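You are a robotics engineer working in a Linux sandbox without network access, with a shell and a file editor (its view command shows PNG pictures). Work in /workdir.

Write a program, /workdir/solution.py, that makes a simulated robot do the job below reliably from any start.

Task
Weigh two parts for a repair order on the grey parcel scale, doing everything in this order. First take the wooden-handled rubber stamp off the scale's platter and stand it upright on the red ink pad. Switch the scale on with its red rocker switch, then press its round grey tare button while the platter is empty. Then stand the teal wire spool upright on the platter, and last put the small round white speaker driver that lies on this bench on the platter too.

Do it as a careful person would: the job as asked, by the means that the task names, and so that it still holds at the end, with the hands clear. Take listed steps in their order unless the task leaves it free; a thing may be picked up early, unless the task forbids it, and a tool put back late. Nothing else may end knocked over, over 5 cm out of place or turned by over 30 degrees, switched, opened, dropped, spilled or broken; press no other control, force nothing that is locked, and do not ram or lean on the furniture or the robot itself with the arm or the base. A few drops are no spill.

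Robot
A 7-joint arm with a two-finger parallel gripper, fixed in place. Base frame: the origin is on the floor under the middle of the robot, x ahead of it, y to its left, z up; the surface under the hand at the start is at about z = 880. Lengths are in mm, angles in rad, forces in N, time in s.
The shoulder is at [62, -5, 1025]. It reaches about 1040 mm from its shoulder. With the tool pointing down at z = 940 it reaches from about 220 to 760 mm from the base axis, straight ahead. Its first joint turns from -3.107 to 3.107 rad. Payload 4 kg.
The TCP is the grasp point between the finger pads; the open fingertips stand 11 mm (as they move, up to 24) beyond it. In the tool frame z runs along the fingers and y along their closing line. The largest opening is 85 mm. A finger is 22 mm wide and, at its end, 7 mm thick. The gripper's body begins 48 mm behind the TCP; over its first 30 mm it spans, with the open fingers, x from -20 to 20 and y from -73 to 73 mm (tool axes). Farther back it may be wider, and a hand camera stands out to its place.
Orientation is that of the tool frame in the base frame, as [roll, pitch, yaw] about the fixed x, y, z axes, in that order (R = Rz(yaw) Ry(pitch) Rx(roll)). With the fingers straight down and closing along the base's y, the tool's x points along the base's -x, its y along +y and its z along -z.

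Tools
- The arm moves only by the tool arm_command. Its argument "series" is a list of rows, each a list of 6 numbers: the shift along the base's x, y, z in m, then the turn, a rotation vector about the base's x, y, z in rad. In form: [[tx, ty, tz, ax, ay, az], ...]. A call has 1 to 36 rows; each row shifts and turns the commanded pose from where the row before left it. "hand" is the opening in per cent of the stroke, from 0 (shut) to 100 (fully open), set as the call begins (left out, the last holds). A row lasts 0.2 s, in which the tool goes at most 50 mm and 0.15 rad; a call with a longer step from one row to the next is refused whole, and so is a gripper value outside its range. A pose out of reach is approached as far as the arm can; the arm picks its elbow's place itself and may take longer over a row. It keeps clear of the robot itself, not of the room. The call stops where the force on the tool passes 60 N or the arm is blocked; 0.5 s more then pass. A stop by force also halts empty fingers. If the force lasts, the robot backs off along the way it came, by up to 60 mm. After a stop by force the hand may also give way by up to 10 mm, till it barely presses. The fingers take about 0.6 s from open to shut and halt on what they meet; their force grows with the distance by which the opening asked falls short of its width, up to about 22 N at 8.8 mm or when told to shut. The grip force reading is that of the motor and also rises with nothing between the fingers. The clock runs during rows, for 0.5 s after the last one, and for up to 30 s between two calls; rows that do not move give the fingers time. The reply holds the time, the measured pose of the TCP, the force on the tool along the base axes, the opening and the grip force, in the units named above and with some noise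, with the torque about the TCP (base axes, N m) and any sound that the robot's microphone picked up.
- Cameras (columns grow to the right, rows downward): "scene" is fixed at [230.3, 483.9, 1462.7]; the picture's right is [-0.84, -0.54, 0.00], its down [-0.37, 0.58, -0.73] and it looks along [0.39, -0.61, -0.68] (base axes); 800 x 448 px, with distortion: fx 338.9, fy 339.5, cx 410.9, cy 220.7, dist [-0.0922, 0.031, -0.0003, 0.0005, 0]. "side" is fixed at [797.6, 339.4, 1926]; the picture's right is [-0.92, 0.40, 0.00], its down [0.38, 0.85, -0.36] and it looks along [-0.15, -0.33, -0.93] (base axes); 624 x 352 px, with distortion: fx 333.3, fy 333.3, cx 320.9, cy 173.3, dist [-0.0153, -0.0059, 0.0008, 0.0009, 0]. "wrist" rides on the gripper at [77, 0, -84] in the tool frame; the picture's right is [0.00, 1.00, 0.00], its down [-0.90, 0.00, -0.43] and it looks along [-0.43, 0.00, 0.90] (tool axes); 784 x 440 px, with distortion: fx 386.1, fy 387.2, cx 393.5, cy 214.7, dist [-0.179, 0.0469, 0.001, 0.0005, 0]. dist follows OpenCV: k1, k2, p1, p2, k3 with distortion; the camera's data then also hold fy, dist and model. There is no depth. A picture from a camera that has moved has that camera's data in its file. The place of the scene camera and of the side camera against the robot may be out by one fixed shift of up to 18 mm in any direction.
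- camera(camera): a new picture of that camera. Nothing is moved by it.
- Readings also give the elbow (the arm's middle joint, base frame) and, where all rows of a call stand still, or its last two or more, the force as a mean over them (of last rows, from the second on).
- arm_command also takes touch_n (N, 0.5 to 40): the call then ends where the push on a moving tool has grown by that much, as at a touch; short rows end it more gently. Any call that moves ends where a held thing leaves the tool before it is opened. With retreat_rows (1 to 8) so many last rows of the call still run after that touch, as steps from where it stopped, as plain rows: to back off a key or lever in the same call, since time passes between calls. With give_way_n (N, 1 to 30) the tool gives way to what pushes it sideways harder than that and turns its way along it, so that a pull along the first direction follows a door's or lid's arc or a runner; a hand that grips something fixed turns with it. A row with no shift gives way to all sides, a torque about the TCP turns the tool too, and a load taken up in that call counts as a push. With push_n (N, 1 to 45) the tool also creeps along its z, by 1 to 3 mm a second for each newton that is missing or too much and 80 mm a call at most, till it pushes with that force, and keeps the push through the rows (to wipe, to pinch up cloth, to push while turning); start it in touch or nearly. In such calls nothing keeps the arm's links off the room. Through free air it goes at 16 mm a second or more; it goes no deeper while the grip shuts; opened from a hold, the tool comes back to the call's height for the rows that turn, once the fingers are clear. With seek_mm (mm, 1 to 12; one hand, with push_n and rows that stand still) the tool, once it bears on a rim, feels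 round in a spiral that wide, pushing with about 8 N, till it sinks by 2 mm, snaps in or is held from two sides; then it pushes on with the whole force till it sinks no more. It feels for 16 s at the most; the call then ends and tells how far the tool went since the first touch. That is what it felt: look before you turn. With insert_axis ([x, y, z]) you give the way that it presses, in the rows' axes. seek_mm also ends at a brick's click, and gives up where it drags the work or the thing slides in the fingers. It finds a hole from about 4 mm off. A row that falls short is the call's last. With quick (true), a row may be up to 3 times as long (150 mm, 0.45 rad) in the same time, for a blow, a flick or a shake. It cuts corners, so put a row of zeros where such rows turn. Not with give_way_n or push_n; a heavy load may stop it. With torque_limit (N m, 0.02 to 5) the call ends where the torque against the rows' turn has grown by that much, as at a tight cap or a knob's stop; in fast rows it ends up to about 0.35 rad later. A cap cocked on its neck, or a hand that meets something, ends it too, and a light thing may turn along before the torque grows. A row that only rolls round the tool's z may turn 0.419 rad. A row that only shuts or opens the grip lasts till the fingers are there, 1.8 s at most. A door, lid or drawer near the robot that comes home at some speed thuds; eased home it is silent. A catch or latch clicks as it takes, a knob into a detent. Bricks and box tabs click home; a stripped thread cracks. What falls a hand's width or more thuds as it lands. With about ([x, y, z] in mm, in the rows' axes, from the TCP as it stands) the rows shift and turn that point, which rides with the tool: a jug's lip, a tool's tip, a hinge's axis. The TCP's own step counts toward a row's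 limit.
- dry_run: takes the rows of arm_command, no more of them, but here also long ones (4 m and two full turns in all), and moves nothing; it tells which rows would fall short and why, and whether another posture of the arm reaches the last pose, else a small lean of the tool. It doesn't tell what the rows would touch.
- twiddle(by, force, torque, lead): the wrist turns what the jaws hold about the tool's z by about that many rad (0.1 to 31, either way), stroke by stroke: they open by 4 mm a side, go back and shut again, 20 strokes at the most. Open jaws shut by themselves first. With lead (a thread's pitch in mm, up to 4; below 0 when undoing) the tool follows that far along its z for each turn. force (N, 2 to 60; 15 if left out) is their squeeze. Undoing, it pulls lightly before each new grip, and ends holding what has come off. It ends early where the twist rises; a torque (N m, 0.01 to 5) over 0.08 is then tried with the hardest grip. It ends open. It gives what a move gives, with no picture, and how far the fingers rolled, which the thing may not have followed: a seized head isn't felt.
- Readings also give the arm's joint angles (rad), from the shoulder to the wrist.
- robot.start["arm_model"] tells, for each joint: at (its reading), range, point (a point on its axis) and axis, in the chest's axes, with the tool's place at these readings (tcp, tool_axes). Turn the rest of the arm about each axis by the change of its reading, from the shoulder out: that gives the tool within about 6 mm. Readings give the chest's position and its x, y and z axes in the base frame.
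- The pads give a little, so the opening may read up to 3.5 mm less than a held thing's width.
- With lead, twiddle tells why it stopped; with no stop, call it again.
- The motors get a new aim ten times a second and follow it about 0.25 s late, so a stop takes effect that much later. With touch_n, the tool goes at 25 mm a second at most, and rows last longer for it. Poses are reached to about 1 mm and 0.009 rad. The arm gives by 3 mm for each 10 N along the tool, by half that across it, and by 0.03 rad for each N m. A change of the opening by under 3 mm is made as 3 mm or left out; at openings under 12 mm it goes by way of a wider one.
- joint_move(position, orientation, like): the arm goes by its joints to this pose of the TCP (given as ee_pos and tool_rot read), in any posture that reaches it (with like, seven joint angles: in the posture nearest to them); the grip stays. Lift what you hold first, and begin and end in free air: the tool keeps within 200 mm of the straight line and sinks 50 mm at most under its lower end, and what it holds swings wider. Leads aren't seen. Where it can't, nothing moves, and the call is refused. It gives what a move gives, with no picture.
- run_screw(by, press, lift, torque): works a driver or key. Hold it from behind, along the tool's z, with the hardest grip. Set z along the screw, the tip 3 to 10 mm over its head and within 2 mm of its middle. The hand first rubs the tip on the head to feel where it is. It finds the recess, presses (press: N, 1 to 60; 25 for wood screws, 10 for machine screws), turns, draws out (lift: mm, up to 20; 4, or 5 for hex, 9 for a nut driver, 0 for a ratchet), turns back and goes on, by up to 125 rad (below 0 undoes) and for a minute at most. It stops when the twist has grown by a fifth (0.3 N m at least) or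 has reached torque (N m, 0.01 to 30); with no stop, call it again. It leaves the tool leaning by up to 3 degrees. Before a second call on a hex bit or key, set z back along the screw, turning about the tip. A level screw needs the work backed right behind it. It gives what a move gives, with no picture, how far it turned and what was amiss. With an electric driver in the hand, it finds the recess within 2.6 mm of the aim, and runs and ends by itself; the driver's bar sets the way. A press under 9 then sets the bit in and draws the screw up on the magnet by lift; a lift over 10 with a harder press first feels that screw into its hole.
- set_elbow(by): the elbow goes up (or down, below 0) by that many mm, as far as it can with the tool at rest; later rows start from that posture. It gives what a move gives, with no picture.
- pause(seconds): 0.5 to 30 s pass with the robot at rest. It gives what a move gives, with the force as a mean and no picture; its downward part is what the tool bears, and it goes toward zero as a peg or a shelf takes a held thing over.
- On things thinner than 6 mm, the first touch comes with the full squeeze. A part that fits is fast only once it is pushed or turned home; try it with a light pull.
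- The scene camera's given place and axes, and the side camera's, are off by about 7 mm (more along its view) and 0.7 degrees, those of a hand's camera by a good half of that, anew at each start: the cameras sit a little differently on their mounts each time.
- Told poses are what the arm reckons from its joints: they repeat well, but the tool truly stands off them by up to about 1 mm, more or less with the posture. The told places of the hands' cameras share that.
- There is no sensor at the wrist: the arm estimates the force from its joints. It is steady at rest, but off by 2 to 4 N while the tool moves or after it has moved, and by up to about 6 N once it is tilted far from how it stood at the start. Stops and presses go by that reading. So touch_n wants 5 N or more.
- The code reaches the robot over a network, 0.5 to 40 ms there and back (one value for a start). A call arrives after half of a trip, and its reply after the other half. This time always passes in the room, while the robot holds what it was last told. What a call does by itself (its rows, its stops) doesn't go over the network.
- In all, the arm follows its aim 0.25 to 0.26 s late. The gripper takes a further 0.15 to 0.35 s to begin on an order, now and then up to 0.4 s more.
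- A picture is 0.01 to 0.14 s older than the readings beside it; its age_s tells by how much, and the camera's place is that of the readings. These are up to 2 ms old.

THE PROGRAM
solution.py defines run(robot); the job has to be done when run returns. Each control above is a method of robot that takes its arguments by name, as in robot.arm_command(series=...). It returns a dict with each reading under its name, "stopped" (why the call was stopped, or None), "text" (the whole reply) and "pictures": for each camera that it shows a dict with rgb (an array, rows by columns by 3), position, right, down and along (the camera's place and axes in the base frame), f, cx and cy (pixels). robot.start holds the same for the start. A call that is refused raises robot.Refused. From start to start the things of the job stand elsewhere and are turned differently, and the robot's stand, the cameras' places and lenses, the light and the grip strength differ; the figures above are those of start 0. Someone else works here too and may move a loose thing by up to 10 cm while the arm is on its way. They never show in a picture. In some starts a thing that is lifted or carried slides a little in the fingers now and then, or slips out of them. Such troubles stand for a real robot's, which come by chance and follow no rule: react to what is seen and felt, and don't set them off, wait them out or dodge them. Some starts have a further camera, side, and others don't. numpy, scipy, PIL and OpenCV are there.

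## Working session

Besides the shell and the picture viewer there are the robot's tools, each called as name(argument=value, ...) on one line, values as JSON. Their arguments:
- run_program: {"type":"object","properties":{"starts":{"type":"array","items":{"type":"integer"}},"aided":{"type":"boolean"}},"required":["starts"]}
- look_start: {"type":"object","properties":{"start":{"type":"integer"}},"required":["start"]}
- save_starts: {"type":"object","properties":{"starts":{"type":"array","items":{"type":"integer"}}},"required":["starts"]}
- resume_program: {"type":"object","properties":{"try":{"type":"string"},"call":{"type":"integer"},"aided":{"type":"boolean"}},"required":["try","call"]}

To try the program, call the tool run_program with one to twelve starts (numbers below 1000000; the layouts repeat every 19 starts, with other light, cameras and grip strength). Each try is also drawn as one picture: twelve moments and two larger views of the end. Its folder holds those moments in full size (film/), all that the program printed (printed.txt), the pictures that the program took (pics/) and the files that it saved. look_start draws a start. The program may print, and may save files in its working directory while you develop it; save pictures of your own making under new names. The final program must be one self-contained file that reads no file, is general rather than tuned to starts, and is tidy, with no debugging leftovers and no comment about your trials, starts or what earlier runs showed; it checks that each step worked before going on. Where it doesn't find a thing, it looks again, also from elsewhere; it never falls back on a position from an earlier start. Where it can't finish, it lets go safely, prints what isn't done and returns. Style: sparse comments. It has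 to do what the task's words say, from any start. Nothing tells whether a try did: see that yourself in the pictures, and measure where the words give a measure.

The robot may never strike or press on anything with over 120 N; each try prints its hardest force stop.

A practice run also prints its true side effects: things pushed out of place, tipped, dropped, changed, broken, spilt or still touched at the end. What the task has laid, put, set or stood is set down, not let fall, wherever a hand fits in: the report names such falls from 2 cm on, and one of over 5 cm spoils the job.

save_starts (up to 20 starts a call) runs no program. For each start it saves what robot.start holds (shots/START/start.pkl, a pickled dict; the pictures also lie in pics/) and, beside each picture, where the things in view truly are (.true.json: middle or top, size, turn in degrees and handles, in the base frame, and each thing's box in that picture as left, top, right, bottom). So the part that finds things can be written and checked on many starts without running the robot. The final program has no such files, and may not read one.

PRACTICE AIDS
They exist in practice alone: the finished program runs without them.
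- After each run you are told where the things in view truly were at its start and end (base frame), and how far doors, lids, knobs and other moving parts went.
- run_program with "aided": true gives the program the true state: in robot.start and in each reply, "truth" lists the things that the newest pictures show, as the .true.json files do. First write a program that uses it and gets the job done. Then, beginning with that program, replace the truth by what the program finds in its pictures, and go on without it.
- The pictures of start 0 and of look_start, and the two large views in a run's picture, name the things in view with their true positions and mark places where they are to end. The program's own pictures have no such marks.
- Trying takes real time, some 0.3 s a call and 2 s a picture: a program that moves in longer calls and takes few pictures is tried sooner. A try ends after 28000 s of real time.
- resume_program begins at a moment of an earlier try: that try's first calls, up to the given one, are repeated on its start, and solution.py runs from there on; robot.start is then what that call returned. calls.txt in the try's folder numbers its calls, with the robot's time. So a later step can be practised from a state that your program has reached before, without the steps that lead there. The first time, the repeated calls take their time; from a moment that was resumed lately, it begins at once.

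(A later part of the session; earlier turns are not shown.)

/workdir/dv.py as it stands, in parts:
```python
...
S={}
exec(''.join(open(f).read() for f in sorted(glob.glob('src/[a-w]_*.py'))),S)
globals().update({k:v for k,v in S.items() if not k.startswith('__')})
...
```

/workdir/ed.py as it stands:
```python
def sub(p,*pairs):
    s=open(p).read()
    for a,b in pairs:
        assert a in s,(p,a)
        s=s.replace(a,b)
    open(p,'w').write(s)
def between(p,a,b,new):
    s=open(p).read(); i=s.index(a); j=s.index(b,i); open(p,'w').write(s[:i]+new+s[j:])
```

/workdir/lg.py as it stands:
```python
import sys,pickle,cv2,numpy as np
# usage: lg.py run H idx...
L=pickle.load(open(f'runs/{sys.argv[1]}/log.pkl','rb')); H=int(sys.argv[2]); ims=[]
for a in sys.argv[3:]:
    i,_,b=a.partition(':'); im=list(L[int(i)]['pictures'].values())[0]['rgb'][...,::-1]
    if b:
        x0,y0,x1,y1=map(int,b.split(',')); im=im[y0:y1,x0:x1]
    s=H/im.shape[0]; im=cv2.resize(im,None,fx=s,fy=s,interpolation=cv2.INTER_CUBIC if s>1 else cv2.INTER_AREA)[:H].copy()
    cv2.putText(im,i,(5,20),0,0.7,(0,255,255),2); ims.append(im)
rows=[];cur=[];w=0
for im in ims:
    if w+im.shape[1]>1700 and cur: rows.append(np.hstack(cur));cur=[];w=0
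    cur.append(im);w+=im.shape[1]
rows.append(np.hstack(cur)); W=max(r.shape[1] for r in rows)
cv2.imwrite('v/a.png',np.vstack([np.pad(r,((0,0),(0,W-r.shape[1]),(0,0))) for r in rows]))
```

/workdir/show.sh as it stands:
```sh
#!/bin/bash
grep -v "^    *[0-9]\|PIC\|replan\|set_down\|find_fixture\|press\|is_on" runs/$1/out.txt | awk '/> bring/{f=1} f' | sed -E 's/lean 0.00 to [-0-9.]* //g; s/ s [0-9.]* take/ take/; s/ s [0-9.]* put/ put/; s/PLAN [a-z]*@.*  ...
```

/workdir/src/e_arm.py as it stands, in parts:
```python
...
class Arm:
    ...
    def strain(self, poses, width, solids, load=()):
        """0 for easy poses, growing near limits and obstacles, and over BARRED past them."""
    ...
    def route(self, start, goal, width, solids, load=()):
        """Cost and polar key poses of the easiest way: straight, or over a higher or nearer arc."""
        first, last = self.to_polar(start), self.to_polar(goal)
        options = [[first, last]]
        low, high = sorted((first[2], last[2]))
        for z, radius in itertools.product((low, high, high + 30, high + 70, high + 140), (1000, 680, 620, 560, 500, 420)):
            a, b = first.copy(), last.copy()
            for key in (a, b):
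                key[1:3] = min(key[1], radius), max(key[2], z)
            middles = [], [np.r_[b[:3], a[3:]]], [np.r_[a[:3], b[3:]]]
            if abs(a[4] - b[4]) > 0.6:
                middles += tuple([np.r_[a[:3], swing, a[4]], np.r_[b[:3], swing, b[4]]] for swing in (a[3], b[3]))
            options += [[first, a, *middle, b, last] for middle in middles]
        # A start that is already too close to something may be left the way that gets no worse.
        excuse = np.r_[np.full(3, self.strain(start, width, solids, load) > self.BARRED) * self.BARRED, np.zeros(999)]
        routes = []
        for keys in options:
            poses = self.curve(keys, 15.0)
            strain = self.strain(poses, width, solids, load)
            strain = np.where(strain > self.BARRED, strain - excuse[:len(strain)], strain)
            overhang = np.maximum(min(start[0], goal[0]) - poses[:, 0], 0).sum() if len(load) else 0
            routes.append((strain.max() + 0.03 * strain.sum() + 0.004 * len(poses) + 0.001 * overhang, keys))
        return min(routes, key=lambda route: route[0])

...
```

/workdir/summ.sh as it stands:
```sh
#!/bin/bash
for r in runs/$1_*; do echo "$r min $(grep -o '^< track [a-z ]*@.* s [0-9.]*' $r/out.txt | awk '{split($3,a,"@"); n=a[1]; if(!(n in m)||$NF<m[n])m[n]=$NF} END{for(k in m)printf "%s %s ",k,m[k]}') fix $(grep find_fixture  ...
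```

View /workdir/runs/015_start59/film.png

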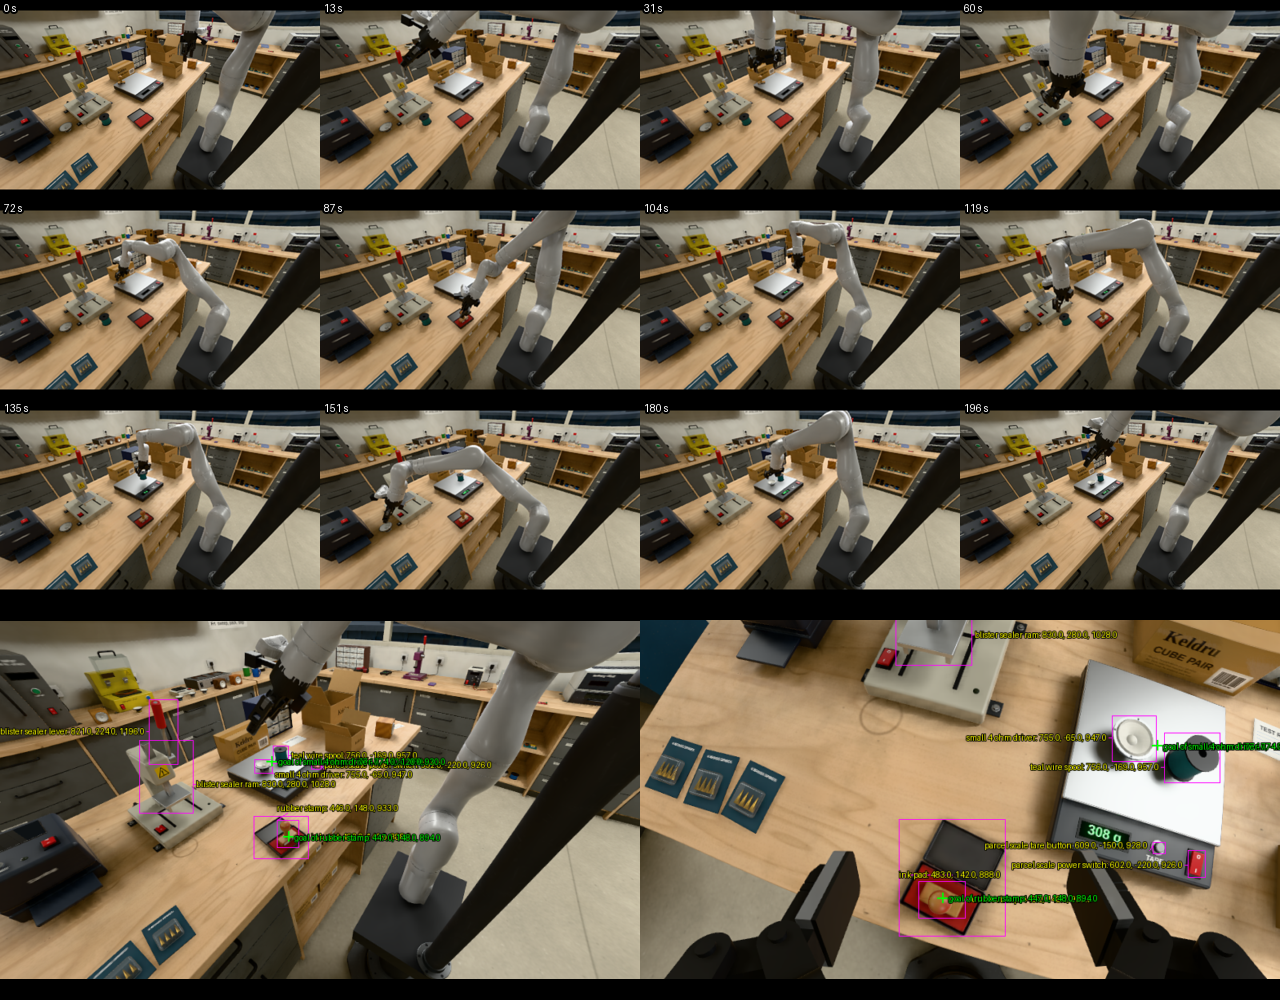

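run_program(starts=[67,68,69,70,71,72,73,74,75])

```text
start 67: the program ran to its end; ended at 201 s after 105 calls; force stops 0; side effects: none; picture: runs/016_start67/film.png
truly, at the start (base frame, mm): rubber stamp middle [658.0, -64.0, 969.0], turned -1.0 degrees; ink pad top [522.0, 326.0, 894.0], turned -170.0 degrees; parcel scale power switch middle [513.0, -84.0, 926.0], turned to -7.0 degrees (shut -7.0, open 7.0); parcel scale tare button middle [520.0, -14.0, 928.0], slid to -0.0 (shut 0.0, open 4.0); teal wire spool middle [405.0, 449.0, 907.0], turned 66.0 degrees; parcel scale platter top [685.0, 16.0, 930.0], turned -90.0 degrees; small 4 ohm driver middle [695.0, 261.0, 897.0], turned 74.0 degrees; parcel scale middle [650.0, 16.0, 905.0], turned -90.0 degrees; open gift carton left flap middle [620.0, -354.0, 1022.0], turned to 125.0 degrees (shut 0.0, open 150.0)
truly, at the end (base frame, mm): rubber stamp middle [521.0, 327.0, 933.0], turned 11.0 degrees; ink pad top [522.0, 326.0, 894.0], turned -170.0 degrees; parcel scale power switch middle [513.0, -84.0, 926.0], turned to 7.0 degrees (shut -7.0, open 7.0); parcel scale tare button middle [520.0, -14.0, 928.0], slid to -0.0 (shut 0.0, open 4.0); teal wire spool middle [667.0, -33.0, 957.0], turned 22.0 degrees; parcel scale platter top [685.0, 16.0, 930.0], turned -90.0 degrees; small 4 ohm driver middle [666.0, 71.0, 947.0], turned 10.0 degrees; blister sealer lever middle [821.0, 274.0, 1196.0], turned to -0.0 degrees (shut 0.0, open 75.0); parcel scale middle [650.0, 16.0, 905.0], turned -90.0 degrees; ink pad middle [528.0, 290.0, 888.0], turned -170.0 degrees
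truly, parts that move: parcel scale power switch turns from -7 (shut) to 7 (open) degrees: -7 at the start, -7 to 7 on the way, 7 at the end; parcel scale tare button slides from 0 (shut) to 4 (open) mm: -0 at the start, -0 to 3.3 on the way, -0 at the end; open gift carton left flap turns from 0 (shut) to 150 (open) degrees: 125 at the start, 125 to 125 on the way, 125 at the end; blister sealer lever turns from 0 (shut) to 75 (open) degrees: -0 at the start, -0 to -0 on the way, -0 at the end; blister sealer ram slides from 0 (shut) to 52 (open) mm: -0 at the start, -0 to -0 on the way, -0 at the end; open gift carton right flap turns from 0 (shut) to 150 (open) degrees: 125 at the start, 125 to 125 on the way, 125 at the end; blister sealer power switch turns from -7 (shut) to 7 (open) degrees: -7 at the start, -7 to -7 on the way, -7 at the end; cards drawer slides from 0 (shut) to 384 (open) mm: 0 at the start, 0 to 0 on the way, 0 at the end

start 68: the program ran to its end; ended at 245 s after 124 calls; force stops 0; side effects: none; picture: runs/016_start68/film.png
truly, at the start (base frame, mm): rubber stamp middle [592.0, -237.0, 969.0], turned 109.0 degrees; ink pad top [534.0, 84.0, 894.0], turned -52.0 degrees; parcel scale power switch middle [463.0, -304.0, 926.0], turned to -7.0 degrees (shut -7.0, open 7.0); parcel scale tare button middle [470.0, -234.0, 928.0], slid to -0.0 (shut 0.0, open 4.0); teal wire spool middle [586.0, 266.0, 907.0], turned -81.0 degrees; parcel scale platter top [635.0, -204.0, 930.0], turned -90.0 degrees; small 4 ohm driver middle [584.0, 479.0, 897.0], turned 68.0 degrees; ink pad middle [562.0, 107.0, 888.0], turned -52.0 degrees; parcel scale middle [600.0, -204.0, 905.0], turned -90.0 degrees
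truly, at the end (base frame, mm): rubber stamp middle [529.0, 79.0, 933.0], turned 130.0 degrees; ink pad top [528.0, 78.0, 894.0], turned -53.0 degrees; parcel scale power switch middle [463.0, -304.0, 926.0], turned to 7.0 degrees (shut -7.0, open 7.0); parcel scale tare button middle [470.0, -234.0, 928.0], slid to -0.0 (shut 0.0, open 4.0); teal wire spool middle [615.0, -259.0, 957.0], turned -109.0 degrees; parcel scale platter top [635.0, -204.0, 930.0], turned -90.0 degrees; small 4 ohm driver middle [616.0, -150.0, 947.0], turned 0.0 degrees; blister sealer lever middle [771.0, 174.0, 1196.0], turned to -0.0 degrees (shut 0.0, open 75.0); ink pad middle [556.0, 100.0, 888.0], turned -53.0 degrees; blister sealer ram middle [780.0, 230.0, 1028.0], slid to -0.0 (shut 0.0, open 52.0)
truly, parts that move: parcel scale power switch turns from -7 (shut) to 7 (open) degrees: -7 at the start, -7 to 7 on the way, 7 at the end; parcel scale tare button slides from 0 (shut) to 4 (open) mm: -0 at the start, -0 to 3.2 on the way, -0 at the end; blister sealer lever turns from 0 (shut) to 75 (open) degrees: -0 at the start, -0 to -0 on the way, -0 at the end; blister sealer ram slides from 0 (shut) to 52 (open) mm: -0 at the start, -0 to -0 on the way, -0 at the end; blister sealer power switch turns from -7 (shut) to 7 (open) degrees: -7 at the start, -7 to -7 on the way, -7 at the end; open gift carton left flap turns from 0 (shut) to 150 (open) degrees: 125 at the start, 125 to 125 on the way, 125 at the end; open gift carton right flap turns from 0 (shut) to 150 (open) degrees: 125 at the start, 125 to 125 on the way, 125 at the end; tag printer power switch turns from -7 (shut) to 7 (open) degrees: -7 at the start, -7 to -7 on the way, -7 at the end

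start 69: the program ran to its end; ended at 203 s after 102 calls; force stops 0; side effects: none; picture: runs/016_start69/film.png
truly, at the start (base frame, mm): rubber stamp middle [607.0, -192.0, 969.0], turned 168.0 degrees; ink pad top [694.0, -10.0, 894.0], turned 29.0 degrees; parcel scale power switch middle [513.0, -361.0, 926.0], turned to -7.0 degrees (shut -7.0, open 7.0); parcel scale tare button middle [520.0, -291.0, 928.0], slid to -0.0 (shut 0.0, open 4.0); teal wire spool middle [430.0, 283.0, 907.0], turned 90.0 degrees; parcel scale platter top [685.0, -261.0, 930.0], turned -90.0 degrees; small 4 ohm driver middle [430.0, 382.0, 897.0], turned 56.0 degrees; open gift carton left flap middle [620.0, -404.0, 1022.0], turned to 125.0 degrees (shut 0.0, open 150.0); parcel scale middle [650.0, -261.0, 905.0], turned -90.0 degrees; ink pad middle [676.0, 21.0, 888.0], turned 29.0 degrees
truly, at the end (base frame, mm): rubber stamp middle [693.0, -12.0, 933.0], turned -151.0 degrees; ink pad top [694.0, -10.0, 894.0], turned 29.0 degrees; parcel scale power switch middle [513.0, -361.0, 926.0], turned to 7.0 degrees (shut -7.0, open 7.0); parcel scale tare button middle [520.0, -291.0, 928.0], slid to -0.0 (shut 0.0, open 4.0); teal wire spool middle [666.0, -311.0, 957.0], turned -22.0 degrees; parcel scale platter top [685.0, -261.0, 930.0], turned -90.0 degrees; small 4 ohm driver middle [667.0, -206.0, 947.0], turned -11.0 degrees; blister sealer lever middle [821.0, 224.0, 1196.0], turned to -0.0 degrees (shut 0.0, open 75.0); ink pad middle [676.0, 21.0, 888.0], turned 29.0 degrees; blister sealer ram middle [830.0, 280.0, 1028.0], slid to -0.0 (shut 0.0, open 52.0)
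truly, parts that move: parcel scale power switch turns from -7 (shut) to 7 (open) degrees: -7 at the start, -7 to 7 on the way, 7 at the end; parcel scale tare button slides from 0 (shut) to 4 (open) mm: -0 at the start, -0 to 3.2 on the way, -0 at the end; open gift carton left flap turns from 0 (shut) to 150 (open) degrees: 125 at the start, 125 to 125 on the way, 125 at the end; blister sealer lever turns from 0 (shut) to 75 (open) degrees: -0 at the start, -0 to -0 on the way, -0 at the end; blister sealer ram slides from 0 (shut) to 52 (open) mm: -0 at the start, -0 to -0 on the way, -0 at the end; open gift carton right flap turns from 0 (shut) to 150 (open) degrees: 125 at the start, 125 to 125 on the way, 125 at the end; blister sealer power switch turns from -7 (shut) to 7 (open) degrees: -7 at the start, -7 to -7 on the way, -7 at the end; cards drawer slides from 0 (shut) to 384 (open) mm: 0 at the start, 0 to 0 on the way, 0 at the end

start 70: the program ran to its end; ended at 196 s after 102 calls; force stops 0; side effects: none; picture: runs/016_start70/film.png
truly, at the start (base frame, mm): rubber stamp middle [769.0, -184.0, 969.0], turned 34.0 degrees; ink pad top [779.0, 18.0, 894.0], turned 26.0 degrees; parcel scale power switch middle [563.0, -301.0, 926.0], turned to -7.0 degrees (shut -7.0, open 7.0); parcel scale tare button middle [570.0, -231.0, 928.0], slid to -0.0 (shut 0.0, open 4.0); teal wire spool middle [510.0, 245.0, 907.0], turned -155.0 degrees; parcel scale platter top [735.0, -201.0, 930.0], turned -90.0 degrees; small 4 ohm driver middle [700.0, 404.0, 897.0], turned 146.0 degrees; open gift carton left flap middle [670.0, -354.0, 1022.0], turned to 125.0 degrees (shut 0.0, open 150.0)
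truly, at the end (base frame, mm): rubber stamp middle [779.0, 17.0, 933.0], turned 27.0 degrees; ink pad top [779.0, 18.0, 894.0], turned 26.0 degrees; parcel scale power switch middle [563.0, -301.0, 926.0], turned to 7.0 degrees (shut -7.0, open 7.0); parcel scale tare button middle [570.0, -231.0, 928.0], slid to -0.0 (shut 0.0, open 4.0); teal wire spool middle [716.0, -250.0, 957.0], turned 160.0 degrees; parcel scale platter top [735.0, -201.0, 930.0], turned -90.0 degrees; small 4 ohm driver middle [717.0, -146.0, 947.0], turned 78.0 degrees; blister sealer lever middle [871.0, 274.0, 1196.0], turned to -0.0 degrees (shut 0.0, open 75.0)
truly, parts that move: parcel scale power switch turns from -7 (shut) to 7 (open) degrees: -7 at the start, -7 to 7 on the way, 7 at the end; parcel scale tare button slides from 0 (shut) to 4 (open) mm: -0 at the start, -0 to 3.2 on the way, -0 at the end; open gift carton left flap turns from 0 (shut) to 150 (open) degrees: 125 at the start, 125 to 125 on the way, 125 at the end; blister sealer lever turns from 0 (shut) to 75 (open) degrees: -0 at the start, -0 to -0 on the way, -0 at the end; blister sealer ram slides from 0 (shut) to 52 (open) mm: -0 at the start, -0 to -0 on the way, -0 at the end; open gift carton right flap turns from 0 (shut) to 150 (open) degrees: 125 at the start, 125 to 125 on the way, 125 at the end; open shipping carton left flap turns from 0 (shut) to 150 (open) degrees: 125.1 at the start, 125.1 to 125.1 on the way, 125.1 at the end; second row first extras drawer slides from 0 (shut) to 120 (open) mm: 0 at the start, 0 to 0 on the way, 0 at the end

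start 71: the program ran to its end; ended at 194 s after 101 calls; force stops 0; side effects: none; picture: runs/016_start71/film.png
truly, at the start (base frame, mm): rubber stamp middle [604.0, -215.0, 969.0], turned 21.0 degrees; ink pad top [556.0, 205.0, 894.0], turned -146.0 degrees; parcel scale power switch middle [458.0, -220.0, 926.0], turned to -7.0 degrees (shut -7.0, open 7.0); parcel scale tare button middle [465.0, -150.0, 928.0], slid to -0.0 (shut 0.0, open 4.0); teal wire spool middle [437.0, 144.0, 907.0], turned -82.0 degrees; parcel scale platter top [630.0, -120.0, 930.0], turned -90.0 degrees; small 4 ohm driver middle [675.0, 441.0, 897.0], turned 105.0 degrees; open gift carton left flap middle [620.0, -404.0, 1022.0], turned to 125.0 degrees (shut 0.0, open 150.0); parcel scale middle [595.0, -120.0, 905.0], turned -90.0 degrees; open gift carton middle [620.0, -500.0, 935.0], turned -90.0 degrees; open gift carton right flap middle [620.0, -596.0, 1022.0], turned to 125.0 degrees (shut 0.0, open 150.0)
truly, at the end (base frame, mm): rubber stamp middle [556.0, 206.0, 933.0], turned 34.0 degrees; ink pad top [556.0, 205.0, 894.0], turned -146.0 degrees; parcel scale power switch middle [458.0, -220.0, 926.0], turned to 7.0 degrees (shut -7.0, open 7.0); parcel scale tare button middle [465.0, -150.0, 928.0], slid to -0.0 (shut 0.0, open 4.0); teal wire spool middle [611.0, -170.0, 957.0], turned -128.0 degrees; parcel scale platter top [630.0, -120.0, 930.0], turned -90.0 degrees; small 4 ohm driver middle [611.0, -65.0, 947.0], turned 38.0 degrees; blister sealer lever middle [821.0, 224.0, 1196.0], turned to -0.0 degrees (shut 0.0, open 75.0); ink pad middle [576.0, 175.0, 888.0], turned -146.0 degrees; blister sealer ram middle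 [830.0, 280.0, 1028.0], slid to -0.0 (shut 0.0, open 52.0); parcel scale middle [595.0, -120.0, 905.0], turned -90.0 degrees
truly, parts that move: parcel scale power switch turns from -7 (shut) to 7 (open) degrees: -7 at the start, -7 to 7 on the way, 7 at the end; parcel scale tare button slides from 0 (shut) to 4 (open) mm: -0 at the start, -0 to 3.4 on the way, -0 at the end; open gift carton left flap turns from 0 (shut) to 150 (open) degrees: 125 at the start, 125 to 125 on the way, 125 at the end; open gift carton right flap turns from 0 (shut) to 150 (open) degrees: 125 at the start, 125 to 125 on the way, 125 at the end; blister sealer lever turns from 0 (shut) to 75 (open) degrees: -0 at the start, -0 to -0 on the way, -0 at the end; blister sealer ram slides from 0 (shut) to 52 (open) mm: -0 at the start, -0 to -0 on the way, -0 at the end; blister sealer power switch turns from -7 (shut) to 7 (open) degrees: -7 at the start, -7 to -7 on the way, -7 at the end; cards drawer slides from 0 (shut) to 384 (open) mm: 0 at the start, 0 to 0 on the way, 0 at the end

start 72: the program ran to its end; ended at 204 s after 100 calls; force stops 0; side effects: none; picture: runs/016_start72/film.png
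truly, at the start (base frame, mm): rubber stamp middle [786.0, -134.0, 969.0], turned 80.0 degrees; ink pad top [527.0, 245.0, 894.0], turned 130.0 degrees; parcel scale power switch middle [513.0, -126.0, 926.0], turned to -7.0 degrees (shut -7.0, open 7.0); parcel scale tare button middle [520.0, -56.0, 928.0], slid to -0.0 (shut 0.0, open 4.0); teal wire spool middle [550.0, 395.0, 907.0], turned -10.0 degrees; parcel scale platter top [685.0, -26.0, 930.0], turned -90.0 degrees; small 4 ohm driver middle [681.0, 367.0, 897.0], turned 89.0 degrees; ink pad middle [499.0, 222.0, 888.0], turned 130.0 degrees; parcel scale middle [650.0, -26.0, 905.0], turned -90.0 degrees
truly, at the end (base frame, mm): rubber stamp middle [527.0, 246.0, 933.0], turned 130.0 degrees; ink pad top [527.0, 245.0, 894.0], turned 130.0 degrees; parcel scale power switch middle [513.0, -126.0, 926.0], turned to 7.0 degrees (shut -7.0, open 7.0); parcel scale tare button middle [520.0, -56.0, 928.0], slid to -0.0 (shut 0.0, open 4.0); teal wire spool middle [665.0, -76.0, 957.0], turned -55.0 degrees; parcel scale platter top [685.0, -26.0, 930.0], turned -90.0 degrees; small 4 ohm driver middle [666.0, 28.0, 947.0], turned 49.0 degrees; blister sealer lever middle [821.0, 224.0, 1196.0], turned to -0.0 degrees (shut 0.0, open 75.0); ink pad middle [499.0, 222.0, 888.0], turned 130.0 degrees; parcel scale middle [650.0, -26.0, 905.0], turned -90.0 degrees; blister sealer ram middle [830.0, 280.0, 1028.0], slid to -0.0 (shut 0.0, open 52.0)
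truly, parts that move: parcel scale power switch turns from -7 (shut) to 7 (open) degrees: -7 at the start, -7 to 7 on the way, 7 at the end; parcel scale tare button slides from 0 (shut) to 4 (open) mm: -0 at the start, -0 to 3.3 on the way, -0 at the end; blister sealer lever turns from 0 (shut) to 75 (open) degrees: -0 at the start, -0 to -0 on the way, -0 at the end; blister sealer ram slides from 0 (shut) to 52 (open) mm: -0 at the start, -0 to -0 on the way, -0 at the end; open gift carton left flap turns from 0 (shut) to 150 (open) degrees: 125 at the start, 125 to 125 on the way, 125 at the end; second row first extras drawer slides from 0 (shut) to 120 (open) mm: 0 at the start, 0 to 0 on the way, 0 at the end; first row first extras drawer slides from 0 (shut) to 120 (open) mm: 0 at the start, 0 to 0 on the way, 0 at the end; blister sealer power switch turns from -7 (shut) to 7 (open) degrees: -7 at the start, -7 to -7 on the way, -7 at the end

start 73: the program ran to its end; ended at 201 s after 101 calls; force stops 0; side effects: none; picture: runs/016_start73/film.png
truly, at the start (base frame, mm): rubber stamp middle [584.0, -217.0, 969.0], turned -98.0 degrees; ink pad top [557.0, 156.0, 894.0], turned 162.0 degrees; parcel scale power switch middle [480.0, -220.0, 926.0], turned to -7.0 degrees (shut -7.0, open 7.0); parcel scale tare button middle [487.0, -150.0, 928.0], slid to -0.0 (shut 0.0, open 4.0); teal wire spool middle [544.0, 278.0, 907.0], turned 38.0 degrees; parcel scale platter top [652.0, -120.0, 930.0], turned -90.0 degrees; small 4 ohm driver middle [679.0, 365.0, 897.0], turned -164.0 degrees; parcel scale middle [617.0, -120.0, 905.0], turned -90.0 degrees; open gift carton left flap middle [620.0, -404.0, 1022.0],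 turned to 125.0 degrees (shut 0.0, open 150.0)
truly, at the end (base frame, mm): rubber stamp middle [557.0, 157.0, 933.0], turned -18.0 degrees; ink pad top [557.0, 156.0, 894.0], turned 162.0 degrees; parcel scale power switch middle [480.0, -220.0, 926.0], turned to 7.0 degrees (shut -7.0, open 7.0); parcel scale tare button middle [487.0, -150.0, 928.0], slid to -0.0 (shut 0.0, open 4.0); teal wire spool middle [634.0, -170.0, 957.0], turned -29.0 degrees; parcel scale platter top [652.0, -120.0, 930.0], turned -90.0 degrees; small 4 ohm driver middle [634.0, -66.0, 947.0], turned 151.0 degrees; blister sealer lever middle [821.0, 224.0, 1196.0], turned to -0.0 degrees (shut 0.0, open 75.0); ink pad middle [546.0, 121.0, 888.0], turned 162.0 degrees; blister sealer ram middle [830.0, 280.0, 1028.0], slid to -0.0 (shut 0.0, open 52.0)
truly, parts that move: parcel scale power switch turns from -7 (shut) to 7 (open) degrees: -7 at the start, -7 to 7 on the way, 7 at the end; parcel scale tare button slides from 0 (shut) to 4 (open) mm: -0 at the start, -0 to 3.4 on the way, -0 at the end; open gift carton left flap turns from 0 (shut) to 150 (open) degrees: 125 at the start, 125 to 125 on the way, 125 at the end; blister sealer lever turns from 0 (shut) to 75 (open) degrees: -0 at the start, -0 to -0 on the way, -0 at the end; blister sealer ram slides from 0 (shut) to 52 (open) mm: -0 at the start, -0 to -0 on the way, -0 at the end; open gift carton right flap turns from 0 (shut) to 150 (open) degrees: 125 at the start, 125 to 125 on the way, 125 at the end; blister sealer power switch turns from -7 (shut) to 7 (open) degrees: -7 at the start, -7 to -7 on the way, -7 at the end; cards drawer slides from 0 (shut) to 384 (open) mm: 0 at the start, 0 to 0 on the way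, 0 at the end

start 74: the program ran to its end; ended at 209 s after 109 calls; force stops 0; side effects: none; picture: runs/016_start74/film.png
truly, at the start (base frame, mm): rubber stamp middle [677.0, -262.0, 969.0], turned -78.0 degrees; ink pad top [660.0, 85.0, 894.0], turned 133.0 degrees; parcel scale power switch middle [563.0, -297.0, 926.0], turned to -7.0 degrees (shut -7.0, open 7.0); parcel scale tare button middle [570.0, -227.0, 928.0], slid to -0.0 (shut 0.0, open 4.0); teal wire spool middle [680.0, 348.0, 907.0], turned 104.0 degrees; parcel scale platter top [735.0, -197.0, 930.0], turned -90.0 degrees; small 4 ohm driver middle [515.0, 389.0, 897.0], turned -128.0 degrees; open gift carton left flap middle [670.0, -354.0, 1022.0], turned to 125.0 degrees (shut 0.0, open 150.0); open gift carton middle [670.0, -450.0, 935.0], turned -90.0 degrees; open gift carton right flap middle [670.0, -546.0, 1022.0], turned to 125.0 degrees (shut 0.0, open 150.0); parcel scale middle [700.0, -197.0, 905.0], turned -90.0 degrees
truly, at the end (base frame, mm): rubber stamp middle [658.0, 84.0, 933.0], turned -45.0 degrees; ink pad top [660.0, 85.0, 894.0], turned 133.0 degrees; parcel scale power switch middle [563.0, -297.0, 926.0], turned to 7.0 degrees (shut -7.0, open 7.0); parcel scale tare button middle [570.0, -227.0, 928.0], slid to -0.0 (shut 0.0, open 4.0); teal wire spool middle [714.0, -246.0, 957.0], turned 38.0 degrees; parcel scale platter top [735.0, -197.0, 930.0], turned -90.0 degrees; small 4 ohm driver middle [715.0, -141.0, 947.0], turned 158.0 degrees; ink pad middle [633.0, 60.0, 888.0], turned 133.0 degrees; blister sealer lever middle [871.0, 274.0, 1196.0], turned to -0.0 degrees (shut 0.0, open 75.0)
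truly, parts that move: parcel scale power switch turns from -7 (shut) to 7 (open) degrees: -7 at the start, -7 to 7 on the way, 7 at the end; parcel scale tare button slides from 0 (shut) to 4 (open) mm: -0 at the start, -0 to 3.1 on the way, -0 at the end; open gift carton left flap turns from 0 (shut) to 150 (open) degrees: 125 at the start, 125 to 125 on the way, 125 at the end; open gift carton right flap turns from 0 (shut) to 150 (open) degrees: 125 at the start, 125 to 125 on the way, 125 at the end; blister sealer lever turns from 0 (shut) to 75 (open) degrees: -0 at the start, -0 to -0 on the way, -0 at the end; blister sealer ram slides from 0 (shut) to 52 (open) mm: -0 at the start, -0 to -0 on the way, -0 at the end; open shipping carton left flap turns from 0 (shut) to 150 (open) degrees: 125.1 at the start, 125.1 to 125.1 on the way, 125.1 at the end; blister sealer power switch turns from -7 (shut) to 7 (open) degrees: -7 at the start, -7 to -7 on the way, -7 at the end

start 75: the program ran to its end; ended at 193 s after 105 calls; force stops 0; side effects: none; picture: runs/016_start75/film.png
truly, at the start (base frame, mm): rubber stamp middle [616.0, 3.0, 969.0], turned 41.0 degrees; ink pad top [409.0, 253.0, 894.0], turned -115.0 degrees; parcel scale power switch middle [513.0, -178.0, 926.0], turned to -7.0 degrees (shut -7.0, open 7.0); parcel scale tare button middle [520.0, -108.0, 928.0], slid to -0.0 (shut 0.0, open 4.0); teal wire spool middle [413.0, 388.0, 907.0], turned -73.0 degrees; parcel scale platter top [685.0, -78.0, 930.0], turned -90.0 degrees; small 4 ohm driver middle [534.0, 401.0, 897.0], turned 73.0 degrees; ink pad middle [442.0, 237.0, 888.0], turned -115.0 degrees; parcel scale middle [650.0, -78.0, 905.0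], turned -90.0 degrees
truly, at the end (base frame, mm): rubber stamp middle [406.0, 253.0, 933.0], turned 63.0 degrees; ink pad top [409.0, 253.0, 894.0], turned -115.0 degrees; parcel scale power switch middle [513.0, -178.0, 926.0], turned to 7.0 degrees (shut -7.0, open 7.0); parcel scale tare button middle [520.0, -108.0, 928.0], slid to -0.0 (shut 0.0, open 4.0); teal wire spool middle [666.0, -128.0, 957.0], turned -140.0 degrees; parcel scale platter top [685.0, -78.0, 930.0], turned -90.0 degrees; small 4 ohm driver middle [667.0, -24.0, 947.0], turned 6.0 degrees; blister sealer lever middle [821.0, 224.0, 1196.0], turned to -0.0 degrees (shut 0.0, open 75.0); ink pad middle [442.0, 237.0, 888.0], turned -115.0 degrees; parcel scale middle [650.0, -78.0, 905.0], turned -90.0 degrees; blister sealer ram middle [830.0, 280.0, 1028.0], slid to -0.0 (shut 0.0, open 52.0)
truly, parts that move: parcel scale power switch turns from -7 (shut) to 7 (open) degrees: -7 at the start, -7 to 7 on the way, 7 at the end; parcel scale tare button slides from 0 (shut) to 4 (open) mm: -0 at the start, -0 to 3.3 on the way, -0 at the end; blister sealer lever turns from 0 (shut) to 75 (open) degrees: -0 at the start, -0 to -0 on the way, -0 at the end; blister sealer ram slides from 0 (shut) to 52 (open) mm: -0 at the start, -0 to -0 on the way, -0 at the end; open gift carton left flap turns from 0 (shut) to 150 (open) degrees: 125 at the start, 125 to 125 on the way, 125 at the end; blister sealer power switch turns from -7 (shut) to 7 (open) degrees: -7 at the start, -7 to -7 on the way, -7 at the end; cards drawer slides from 0 (shut) to 384 (open) mm: 0 at the start, 0 to 0 on the way, 0 at the end; open gift carton right flap turns from 0 (shut) to 150 (open) degrees: 125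 at the start, 125 to 125 on the way, 125 at the end
```

```bash
cd /workdir; ./summ.sh 016; grep -n "NONE\|NOTICE\|seek" runs/016_*/out.txt | cut -c1-200
```

```text
runs/016_start67 min ink 0.69 driver 0.43 spool 0.66 stamp 0.53  fix   0.70  0.54  0.54  0.57  0.54  0.58 | seek 0 none 0 notice 0 plans 4 press 2 left 0 elbow 0 heard 
runs/016_start68 min ink 0.69 driver 0.39 spool 0.56 stamp 0.53  fix   0.71  0.54  0.49  0.59  0.55  0.59 | seek 1 none 0 notice 1 plans 4 press 2 left 1 elbow 1 heard 
runs/016_start69 min ink 0.71 driver 0.44 spool 0.64 stamp 0.56  fix   0.68  0.50  0.45  0.59  0.45  0.54 | seek 0 none 0 notice 0 plans 3 press 2 left 0 elbow 0 heard 
runs/016_start70 min ink 0.66 driver 0.44 spool 0.63 stamp 0.51  fix   0.70  0.48  0.47  0.59  0.53  0.55 | seek 0 none 0 notice 0 plans 3 press 2 left 0 elbow 0 heard 
runs/016_start71 min ink 0.72 driver 0.43 spool 0.70 stamp 0.53  fix   0.70  0.53  0.54  0.61  0.56  0.56 | seek 0 none 0 notice 0 plans 3 press 2 left 0 elbow 0 heard 
runs/016_start72 min ink 0.56 driver 0.50 spool 0.60 stamp 0.56  fix   0.68  0.54  0.53  0.61  0.53  0.53 | seek 0 none 0 notice 0 plans 3 press 2 left 0 elbow 0 heard 
runs/016_start73 min ink 0.64 driver 0.41 spool 0.68 stamp 0.53  fix   0.67  0.50  0.43  0.59  0.55  0.58 | seek 0 none 0 notice 0 plans 3 press 2 left 0 elbow 0 heard 
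runs/016_start74 min ink 0.67 driver 0.38 spool 0.74 stamp 0.53  fix   0.70  0.53  0.45  0.58  0.51  0.57 | seek 0 none 0 notice 0 plans 5 press 2 left 0 elbow 0 heard 
runs/016_start75 min ink 0.72 driver 0.44 spool 0.64 stamp 0.51  fix   0.71  0.54  0.54  0.63  0.55  0.58 | seek 0 none 0 notice 0 plans 4 press 2 left 0 elbow 0 heard 
runs/016_start68/out.txt:96:< seek spool@[594.6, 91.3, 919.0] lean 1.63 to 2.29 yaw -2.31 s 0.47
runs/016_start68/out.txt:156:< NOTICE ink pad@[556.7, 99.3, 887.0] lean 0.00 to 0.00 yaw -0.92 s 0.62
```

```bash
cd /workdir; sed -n '76,132p' runs/016_start68/out.txt | cut -c1-250; python lg.py 016_start68 300 21 22 23 24 25 26
```

```text
< plan spool [0] = PLAN spool@[585.4, 265.5, 907.5] lean 0.00 to 0.00 yaw 0.00 s 0.69 take [587.2, 266.42, 925.25, 0.47, 0.25] -> spool@[615.4, -253.8, 957.5] lean 0.00 to 0.00 yaw -0.79 s 0.69 put [617.27, -254.45, 975.25, 5.97, 0.25] (1.1s)
   112.4 arm 3 {'hand': 100.0} [470.0, -234.3, 1044.0] q [-0.3, 0.4, 0.4, 1.4, -0.2, 1.4, 0.6] w 85.1  
   116.1 arm 15 {} [562.6, 254.6, 1032.0] q [0.6, 0.4, 0.1, 1.4, -0.1, 1.1, 0.1] w 85.1  
  PIC 19
< track spool@[585.6, 265.9, 907.5] lean 0.00 to 0.00 yaw 0.00 s 0.79
   118.5 arm 3 {} [575.6, 259.6, 979.0] q [0.5, 0.5, 0.1, 1.4, -0.1, 1.0, 0.1] w 85.1  
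  PIC 20
< track spool@[585.7, 265.7, 907.5] lean 0.00 to 0.00 yaw 0.00 s 0.75
   120.2 arm 1 {} [577.1, 261.3, 971.4] q [0.5, 0.5, 0.1, 1.4, -0.1, 0.9, 0.1] w 85.1  
   122.7 arm 10 {'touch_n': 8} [587.0, 266.7, 925.7] q [0.5, 0.6, 0.1, 1.5, -0.1, 0.8, 0.1] w 85.1  
   124.5 arm 3 {'hand': 0.0} [586.8, 266.8, 925.9] q [0.5, 0.6, 0.1, 1.5, -0.1, 0.8, 0.1] w 59.2  
   125.8 arm 4 {} [587.7, 265.7, 960.0] q [0.5, 0.6, 0.1, 1.4, -0.1, 0.9, 0.1] w 59.2  
   129.6 arm 36 {} [612.2, 91.2, 1025.7] q [0.3, 0.4, 0.2, 1.4, -0.1, 1.1, 0.1] w 31.7 stopped in row 16: the held thing left the tool; the command 
   130.7 arm 3 {'hand': 0.0} [612.2, 91.1, 1025.8] q [0.3, 0.4, 0.2, 1.4, -0.1, 1.1, 0.1] w 0.0  
   132.4 arm 3 {'hand': 100.0} [612.2, 91.2, 1025.8] q [0.3, 0.4, 0.2, 1.4, -0.1, 1.1, 0.1] w 85.1  
   133.8 arm 4 {} [597.5, 87.4, 1083.4] q [0.3, 0.4, 0.2, 1.3, -0.1, 1.2, 0.1] w 85.1  
   135.8 arm 7 {} [563.2, 124.4, 1107.1] q [0.6, 0.4, 0.4, 1.3, 0.1, 1.3, -0.9] w 85.1  
  PIC 21
   139.3 arm 14 {} [575.6, 44.6, 1107.2] q [0.0, 0.4, 0.1, 1.3, -0.3, 1.4, 1.0] w 85.1  
  PIC 22
< seek spool@[594.6, 91.3, 919.0] lean 1.63 to 2.29 yaw -2.31 s 0.47
   143.4 arm 6 {} [465.9, 177.6, 1043.3] q [0.3, 0.2, -0.0, 1.7, -0.2, 1.0, 0.8] w 85.1  
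  PIC 23
   145.9 arm 9 {} [662.9, -47.5, 1061.4] q [-0.1, 0.5, 0.2, 1.1, -0.3, 1.3, 0.7] w 85.1  
  PIC 24
< plan spool [0] = PLAN spool@[594.6, 91.3, 919.0] lean 1.51 to -0.86 yaw 0.83 s 0.47 take [610.19, 73.41, 915.83, -0.86, -0.35] -> spool@[615.4, -253.8, 957.5] lean 0.00 to -2.05 yaw 1.04 s 0.47 put [615.07, -258.41, 981.01, 4.64, 1.16] (5.6s)
   153.1 arm 3 {'hand': 94.11764705882354} [662.4, -47.0, 1061.5] q [-0.1, 0.5, 0.2, 1.1, -0.3, 1.3, 0.7] w 80.0  
   156.2 arm 12 {} [573.2, 115.3, 1024.6] q [0.8, 0.5, 0.7, 1.4, -0.0, 1.2, -1.0] w 80.0  
  PIC 25
< track spool@[595.4, 91.3, 919.0] lean 1.51 to -0.86 yaw 0.83 s 0.56
   159.0 arm 6 {} [635.0, 45.2, 1019.8] q [0.0, 0.9, 0.4, 0.6, -0.6, 1.9, -0.7] w 80.0  
   160.4 arm 4 {} [621.8, 61.0, 960.3] q [0.1, 0.9, 0.4, 0.9, -0.5, 1.7, -0.7] w 80.0  
   162.9 arm 10 {'touch_n': 8} [610.6, 72.4, 917.1] q [0.2, 0.9, 0.4, 1.0, -0.5, 1.6, -0.6] w 80.0  
   164.6 arm 3 {'hand': 0.0} [610.5, 72.2, 917.1] q [0.2, 0.9, 0.4, 1.0, -0.5, 1.6, -0.6] w 59.5  
   166.7 arm 7 {} [610.9, 73.2, 980.4] q [0.2, 0.8, 0.4, 0.9, -0.5, 1.7, -0.7] w 59.5  
   174.9 arm 36 {} [615.1, -257.8, 1040.6] q [0.6, 1.1, 1.2, 1.3, 0.2, 1.0, -1.5] w 59.5  
   175.6 arm 1 {} [615.4, -258.9, 1046.7] q [0.6, 1.1, 1.2, 1.3, 0.2, 1.0, -1.5] w 59.5  
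  PIC 26
< replan = PLAN spool@[595.4, 91.3, 919.0] lean 1.51 to -0.86 yaw 0.83 s 0.47 take [610.94, 73.4, 915.83, -0.86, -0.35] -> spool@[615.4, -253.8, 957.5] lean 0.00 to -2.05 yaw 1.04 s 0.47 put [615.07, -258.41, 981.01, 4.64, 1.16] (0.6s)
   178.7 set 0  [615.3, -258.8, 1046.7] q [0.2, 0.8, 0.4, 1.3, 0.9, 1.3, -2.0] w 59.5  
   179.7 arm 1 {} [615.5, -258.3, 1040.8] q [0.2, 0.8, 0.4, 1.3, 1.0, 1.3, -2.0] w 59.5  
> set_down [615.07, -258.41, 981.01, 4.64, 1.16]
   184.6 arm 24 {'touch_n': 6} [615.2, -258.1, 984.0] q [0.2, 0.9, 0.4, 1.3, 0.9, 1.2, -2.1] w 59.5 stopped in row 22: the force on the tool changed by as much  
   185.7 arm 3 {'hand': 0.0} [615.2, -258.1, 984.0] q [0.2, 0.9, 0.4, 1.3, 0.9, 1.2, -2.1] w 59.5  
   187.2 arm 3 {'hand': 94.11764705882354} [615.2, -258.1, 983.9] q [0.2, 0.9, 0.4, 1.3, 0.9, 1.2, -2.1] w 80.6  
   188.9 arm 6 {} [622.5, -156.7, 1027.6] q [0.4, 0.9, 0.3, 1.2, 0.9, 1.5, -2.0] w 80.6  
   191.9 arm 11 {} [618.9, -216.7, 1081.9] q [-0.2, 0.7, 0.1, 0.8, 0.2, 1.6, -1.4] w 80.6  
  PIC 27
< track spool@[615.6, -259.4, 957.5] lean 0.00 to 0.00 yaw 0.00 s 0.70
< is_home spool = True (0.0s)
> bring driver
< plan driver [0] = PLAN driver@[583.6, 479.0, 897.2] lean 0.00 to 0.00 yaw 0.00 s 0.56 take [584.49, 479.81, 908.16, 0.74, 0.25] -> driver@[615.4, -148.8, 947.2] lean 0.00 to 0.00 yaw -1.18 s 0.56 put [616.51, -149.36, 958.16, 5.85, 0.25] (0.7s)
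   194.6 arm 3 {'hand': 100.0} [618.8, -216.3, 1082.2] q [-0.2, 0.7, 0.1, 0.8, 0.2, 1.6, -1.4] w 85.1  
   200.8 arm 27 {} [564.2, 461.7, 1014.7] q [0.5, 0.8, -0.6, 0.8, 0.5, 1.3, -0.2] w 85.1  
  PIC 28
< track driver@[583.3, 478.2, 897.2] lean 0.00 to 0.00 yaw 0.00 s 0.63
   202.0 arm 3 {} [574.9, 470.5, 961.7] q [0.5, 0.9, -0.5, 0.9, 0.5, 1.2, -0.2] w 85.1  
```

View /workdir/v/a.png

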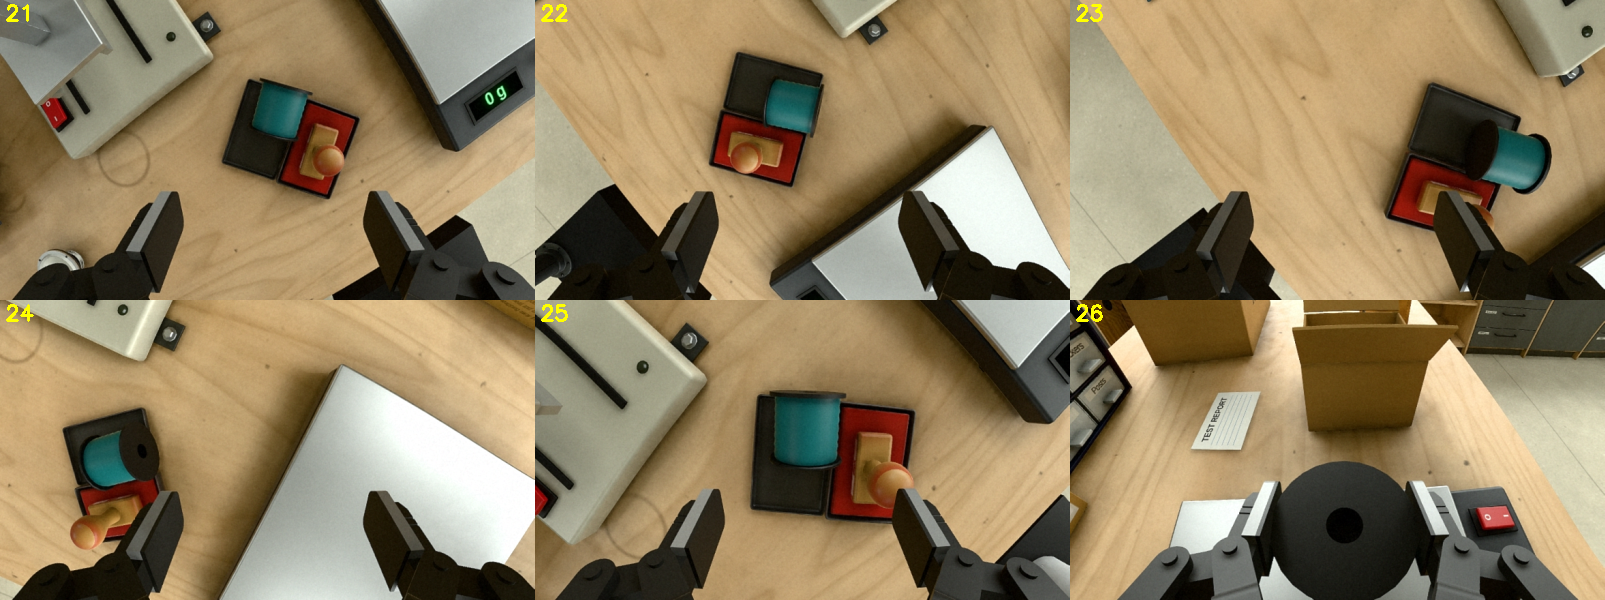

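```bash
cd /workdir; python - <<'E'
from ed import *
sub('src/e_arm.py',("""        # A start that is already too close to something may be left the way that gets no worse.
        excuse = np.r_[np.full(3, self.strain(start, width, solids, load) > self.BARRED) * self.BARRED, np.zeros(999)]
""","""        cramped = self.strain(start, width, solids, load) > self.BARRED
"""),("""            strain = np.where(strain > self.BARRED, strain - excuse[:len(strain)], strain)
""","""            if cramped:  # the first steps out of a tight spot are not barred
                strain[:3] -= self.BARRED * (strain[:3] > self.BARRED)
"""),("""        for z, radius in itertools.product((low, high, high + 30, high + 70, high + 140), (1000, 680, 620, 560, 500, 420)):
""","""        heights, radii = (low, high, high + 30, high + 70, high + 140), (1000, 680, 620, 560, 500, 420)
        for z, radius in itertools.product(heights, radii):
"""))
E
cat > build.py <<'E'
import glob,re,sys,ast,collections
s='\n\n\n'.join(open(f).read().strip('\n') for f in sorted(glob.glob('src/[a-w]_*.py')))+'\n'
s=re.sub(r'\n{4,}','\n\n\n',s)
open('final.py','w').write(s)
for i,l in enumerate(s.split('\n'),1):
    if len(l)>120 or l!=l.rstrip(): print('LONG',i,l)
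t=ast.parse(s); used=collections.Counter(); defs=[]
for n in ast.walk(t):
    if isinstance(n,ast.Name): (defs.append(n.id) if isinstance(n.ctx,ast.Store) else used.update([n.id]))
    elif isinstance(n,ast.Attribute): (defs.append(n.attr) if isinstance(n.ctx,ast.Store) else used.update([n.attr]))
    elif isinstance(n,(ast.FunctionDef,ast.ClassDef)): defs.append(n.name)
    elif isinstance(n,ast.alias): defs.append(n.asname or n.name)
print('unused',sorted({d for d in defs if not used[d]}))
for f in ast.walk(t):
    if isinstance(f,ast.FunctionDef):
        loads={n.id for n in ast.walk(f) if isinstance(n,ast.Name) and isinstance(n.ctx,ast.Load)}
        st={n.id for n in ast.walk(f) if isinstance(n,ast.Name) and isinstance(n.ctx,ast.Store)}|{a.arg for a in f.args.args}
        if st-loads-{'_','self'}: print(f.name,st-loads-{'_','self'})
print(len(s.split('\n')),'lines')
E
python build.py; grep -n "#" final.py | cut -c1-140; for r in 015_start62 016_start67 016_start74 016_start75; do echo $r; ./show.sh $r 90 | grep -B2 "< plan" | grep -v "^--\|bring\|is_home" | cut -c1-60; done
```

```text
unused ['_', '__init__', 'run', 'total']
match {'total'}
1300 lines
11:# Lengths are in mm, angles in rad.
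66:# ---------------------------------------------------------------- pictures
211:# ---------------------------------------------------------------- what the things look like
269:# What the arm keeps clear of, as spans of x, y and z in each shape's frame.
280:# ---------------------------------------------------------------- finding things
501:# ---------------------------------------------------------------- the arm
502:# A pose is [x, y, z, heading, tilt]; see facing().
652:            if cramped:  # the first steps out of a tight spot are not barred
721:# ---------------------------------------------------------------- what stands where
723:FAINT, FOUND, CLEAR, CERTAIN = 0.28, 0.33, 0.42, 0.5  # scores of a match
825:# ---------------------------------------------------------------- planning a pick and place
828:    height: float  # of the gripped ring over the thing's foot
831:    depth: float  # how far the TCP goes past the ring
832:    skews: tuple = (0,)  # angles between the hand's heading and the axis of a tipped thing
836:DETOUR = 30.0  # the cost of needing one more grasp
927:                    # Laid down with its top toward the robot, it is easily stood up with the next grasp.
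981:# ---------------------------------------------------------------- the job
983:# Poses as bearing, radius, height, swing and tilt.
1018:    # ------------------------------------------------------------ looking
1097:    # ------------------------------------------------------------ picking and placing
1209:    # ------------------------------------------------------------ the scale's controls
1257:    # ------------------------------------------------------------ ending
015_start62
< plan stamp [0] = take [779 -256 991 -0.59 0.45] -> stamp@[
< plan spool [0] = take [534 357 925 0.65 0.25] -> spool@[66
< plan driver [0] = take [634 421 908 0.63 0.25] -> driver@[
< track driver@[632 420 897] yaw 0.00 s 0.64
< track driver@[675 459 897] yaw 0.00 s 0.65
< plan driver [0] = take [676 460 908 0.64 0.35] -> driver@[
< track driver@[685 467 897] yaw 0.00 s 0.65
< plan driver [0] = take [686 468 908 0.64 0.4] -> driver@[6
016_start67
< plan stamp [0] = take [658 -64 991 0.14 0.25] -> stamp@[52
< plan spool [0] = take [405 450 925 0.79 0.25] -> spool@[66
< plan driver [0] = take [698 261 909 0.02 0.65] -> driver@[
< track driver@[695 261 897] yaw 0.00 s 0.67
< track driver@[679 328 897] yaw 0.00 s 0.60
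< plan driver [0] = take [680 328 908 0.61 0.3] -> driver@[6
016_start74
< plan stamp [0] = take [675 -260 991 -0.77 0.4] -> stamp@[6
< plan spool [0] = take [681 351 925 0.51 0.4] -> spool@[714
< plan driver [0] = take [515 389 908 0.58 0.25] -> driver@[
< track driver@[513 389 897] yaw 0.00 s 0.64
< track driver@[511 343 897] yaw 0.00 s 0.61
< plan driver [0] = take [512 344 908 0.65 0.25] -> driver@[
< track driver@[509 304 897] yaw 0.00 s 0.62
< plan driver [0] = take [510 305 908 0.6 0.25] -> driver@[7
016_start75
< plan stamp [0] = take [614 3.27 991 0.13 0.25] -> stamp@[4
< plan spool [0] = take [412 390 925 0.96 0.25] -> spool@[66
< plan driver [0] = take [534 400 908 0.7 0.25] -> driver@[6
< track driver@[532 400 897] yaw 0.00 s 0.65
< track driver@[474 385 897] yaw 0.00 s 0.60
< plan driver [0] = take [475 386 908 0.62 0.25] -> driver@[
```

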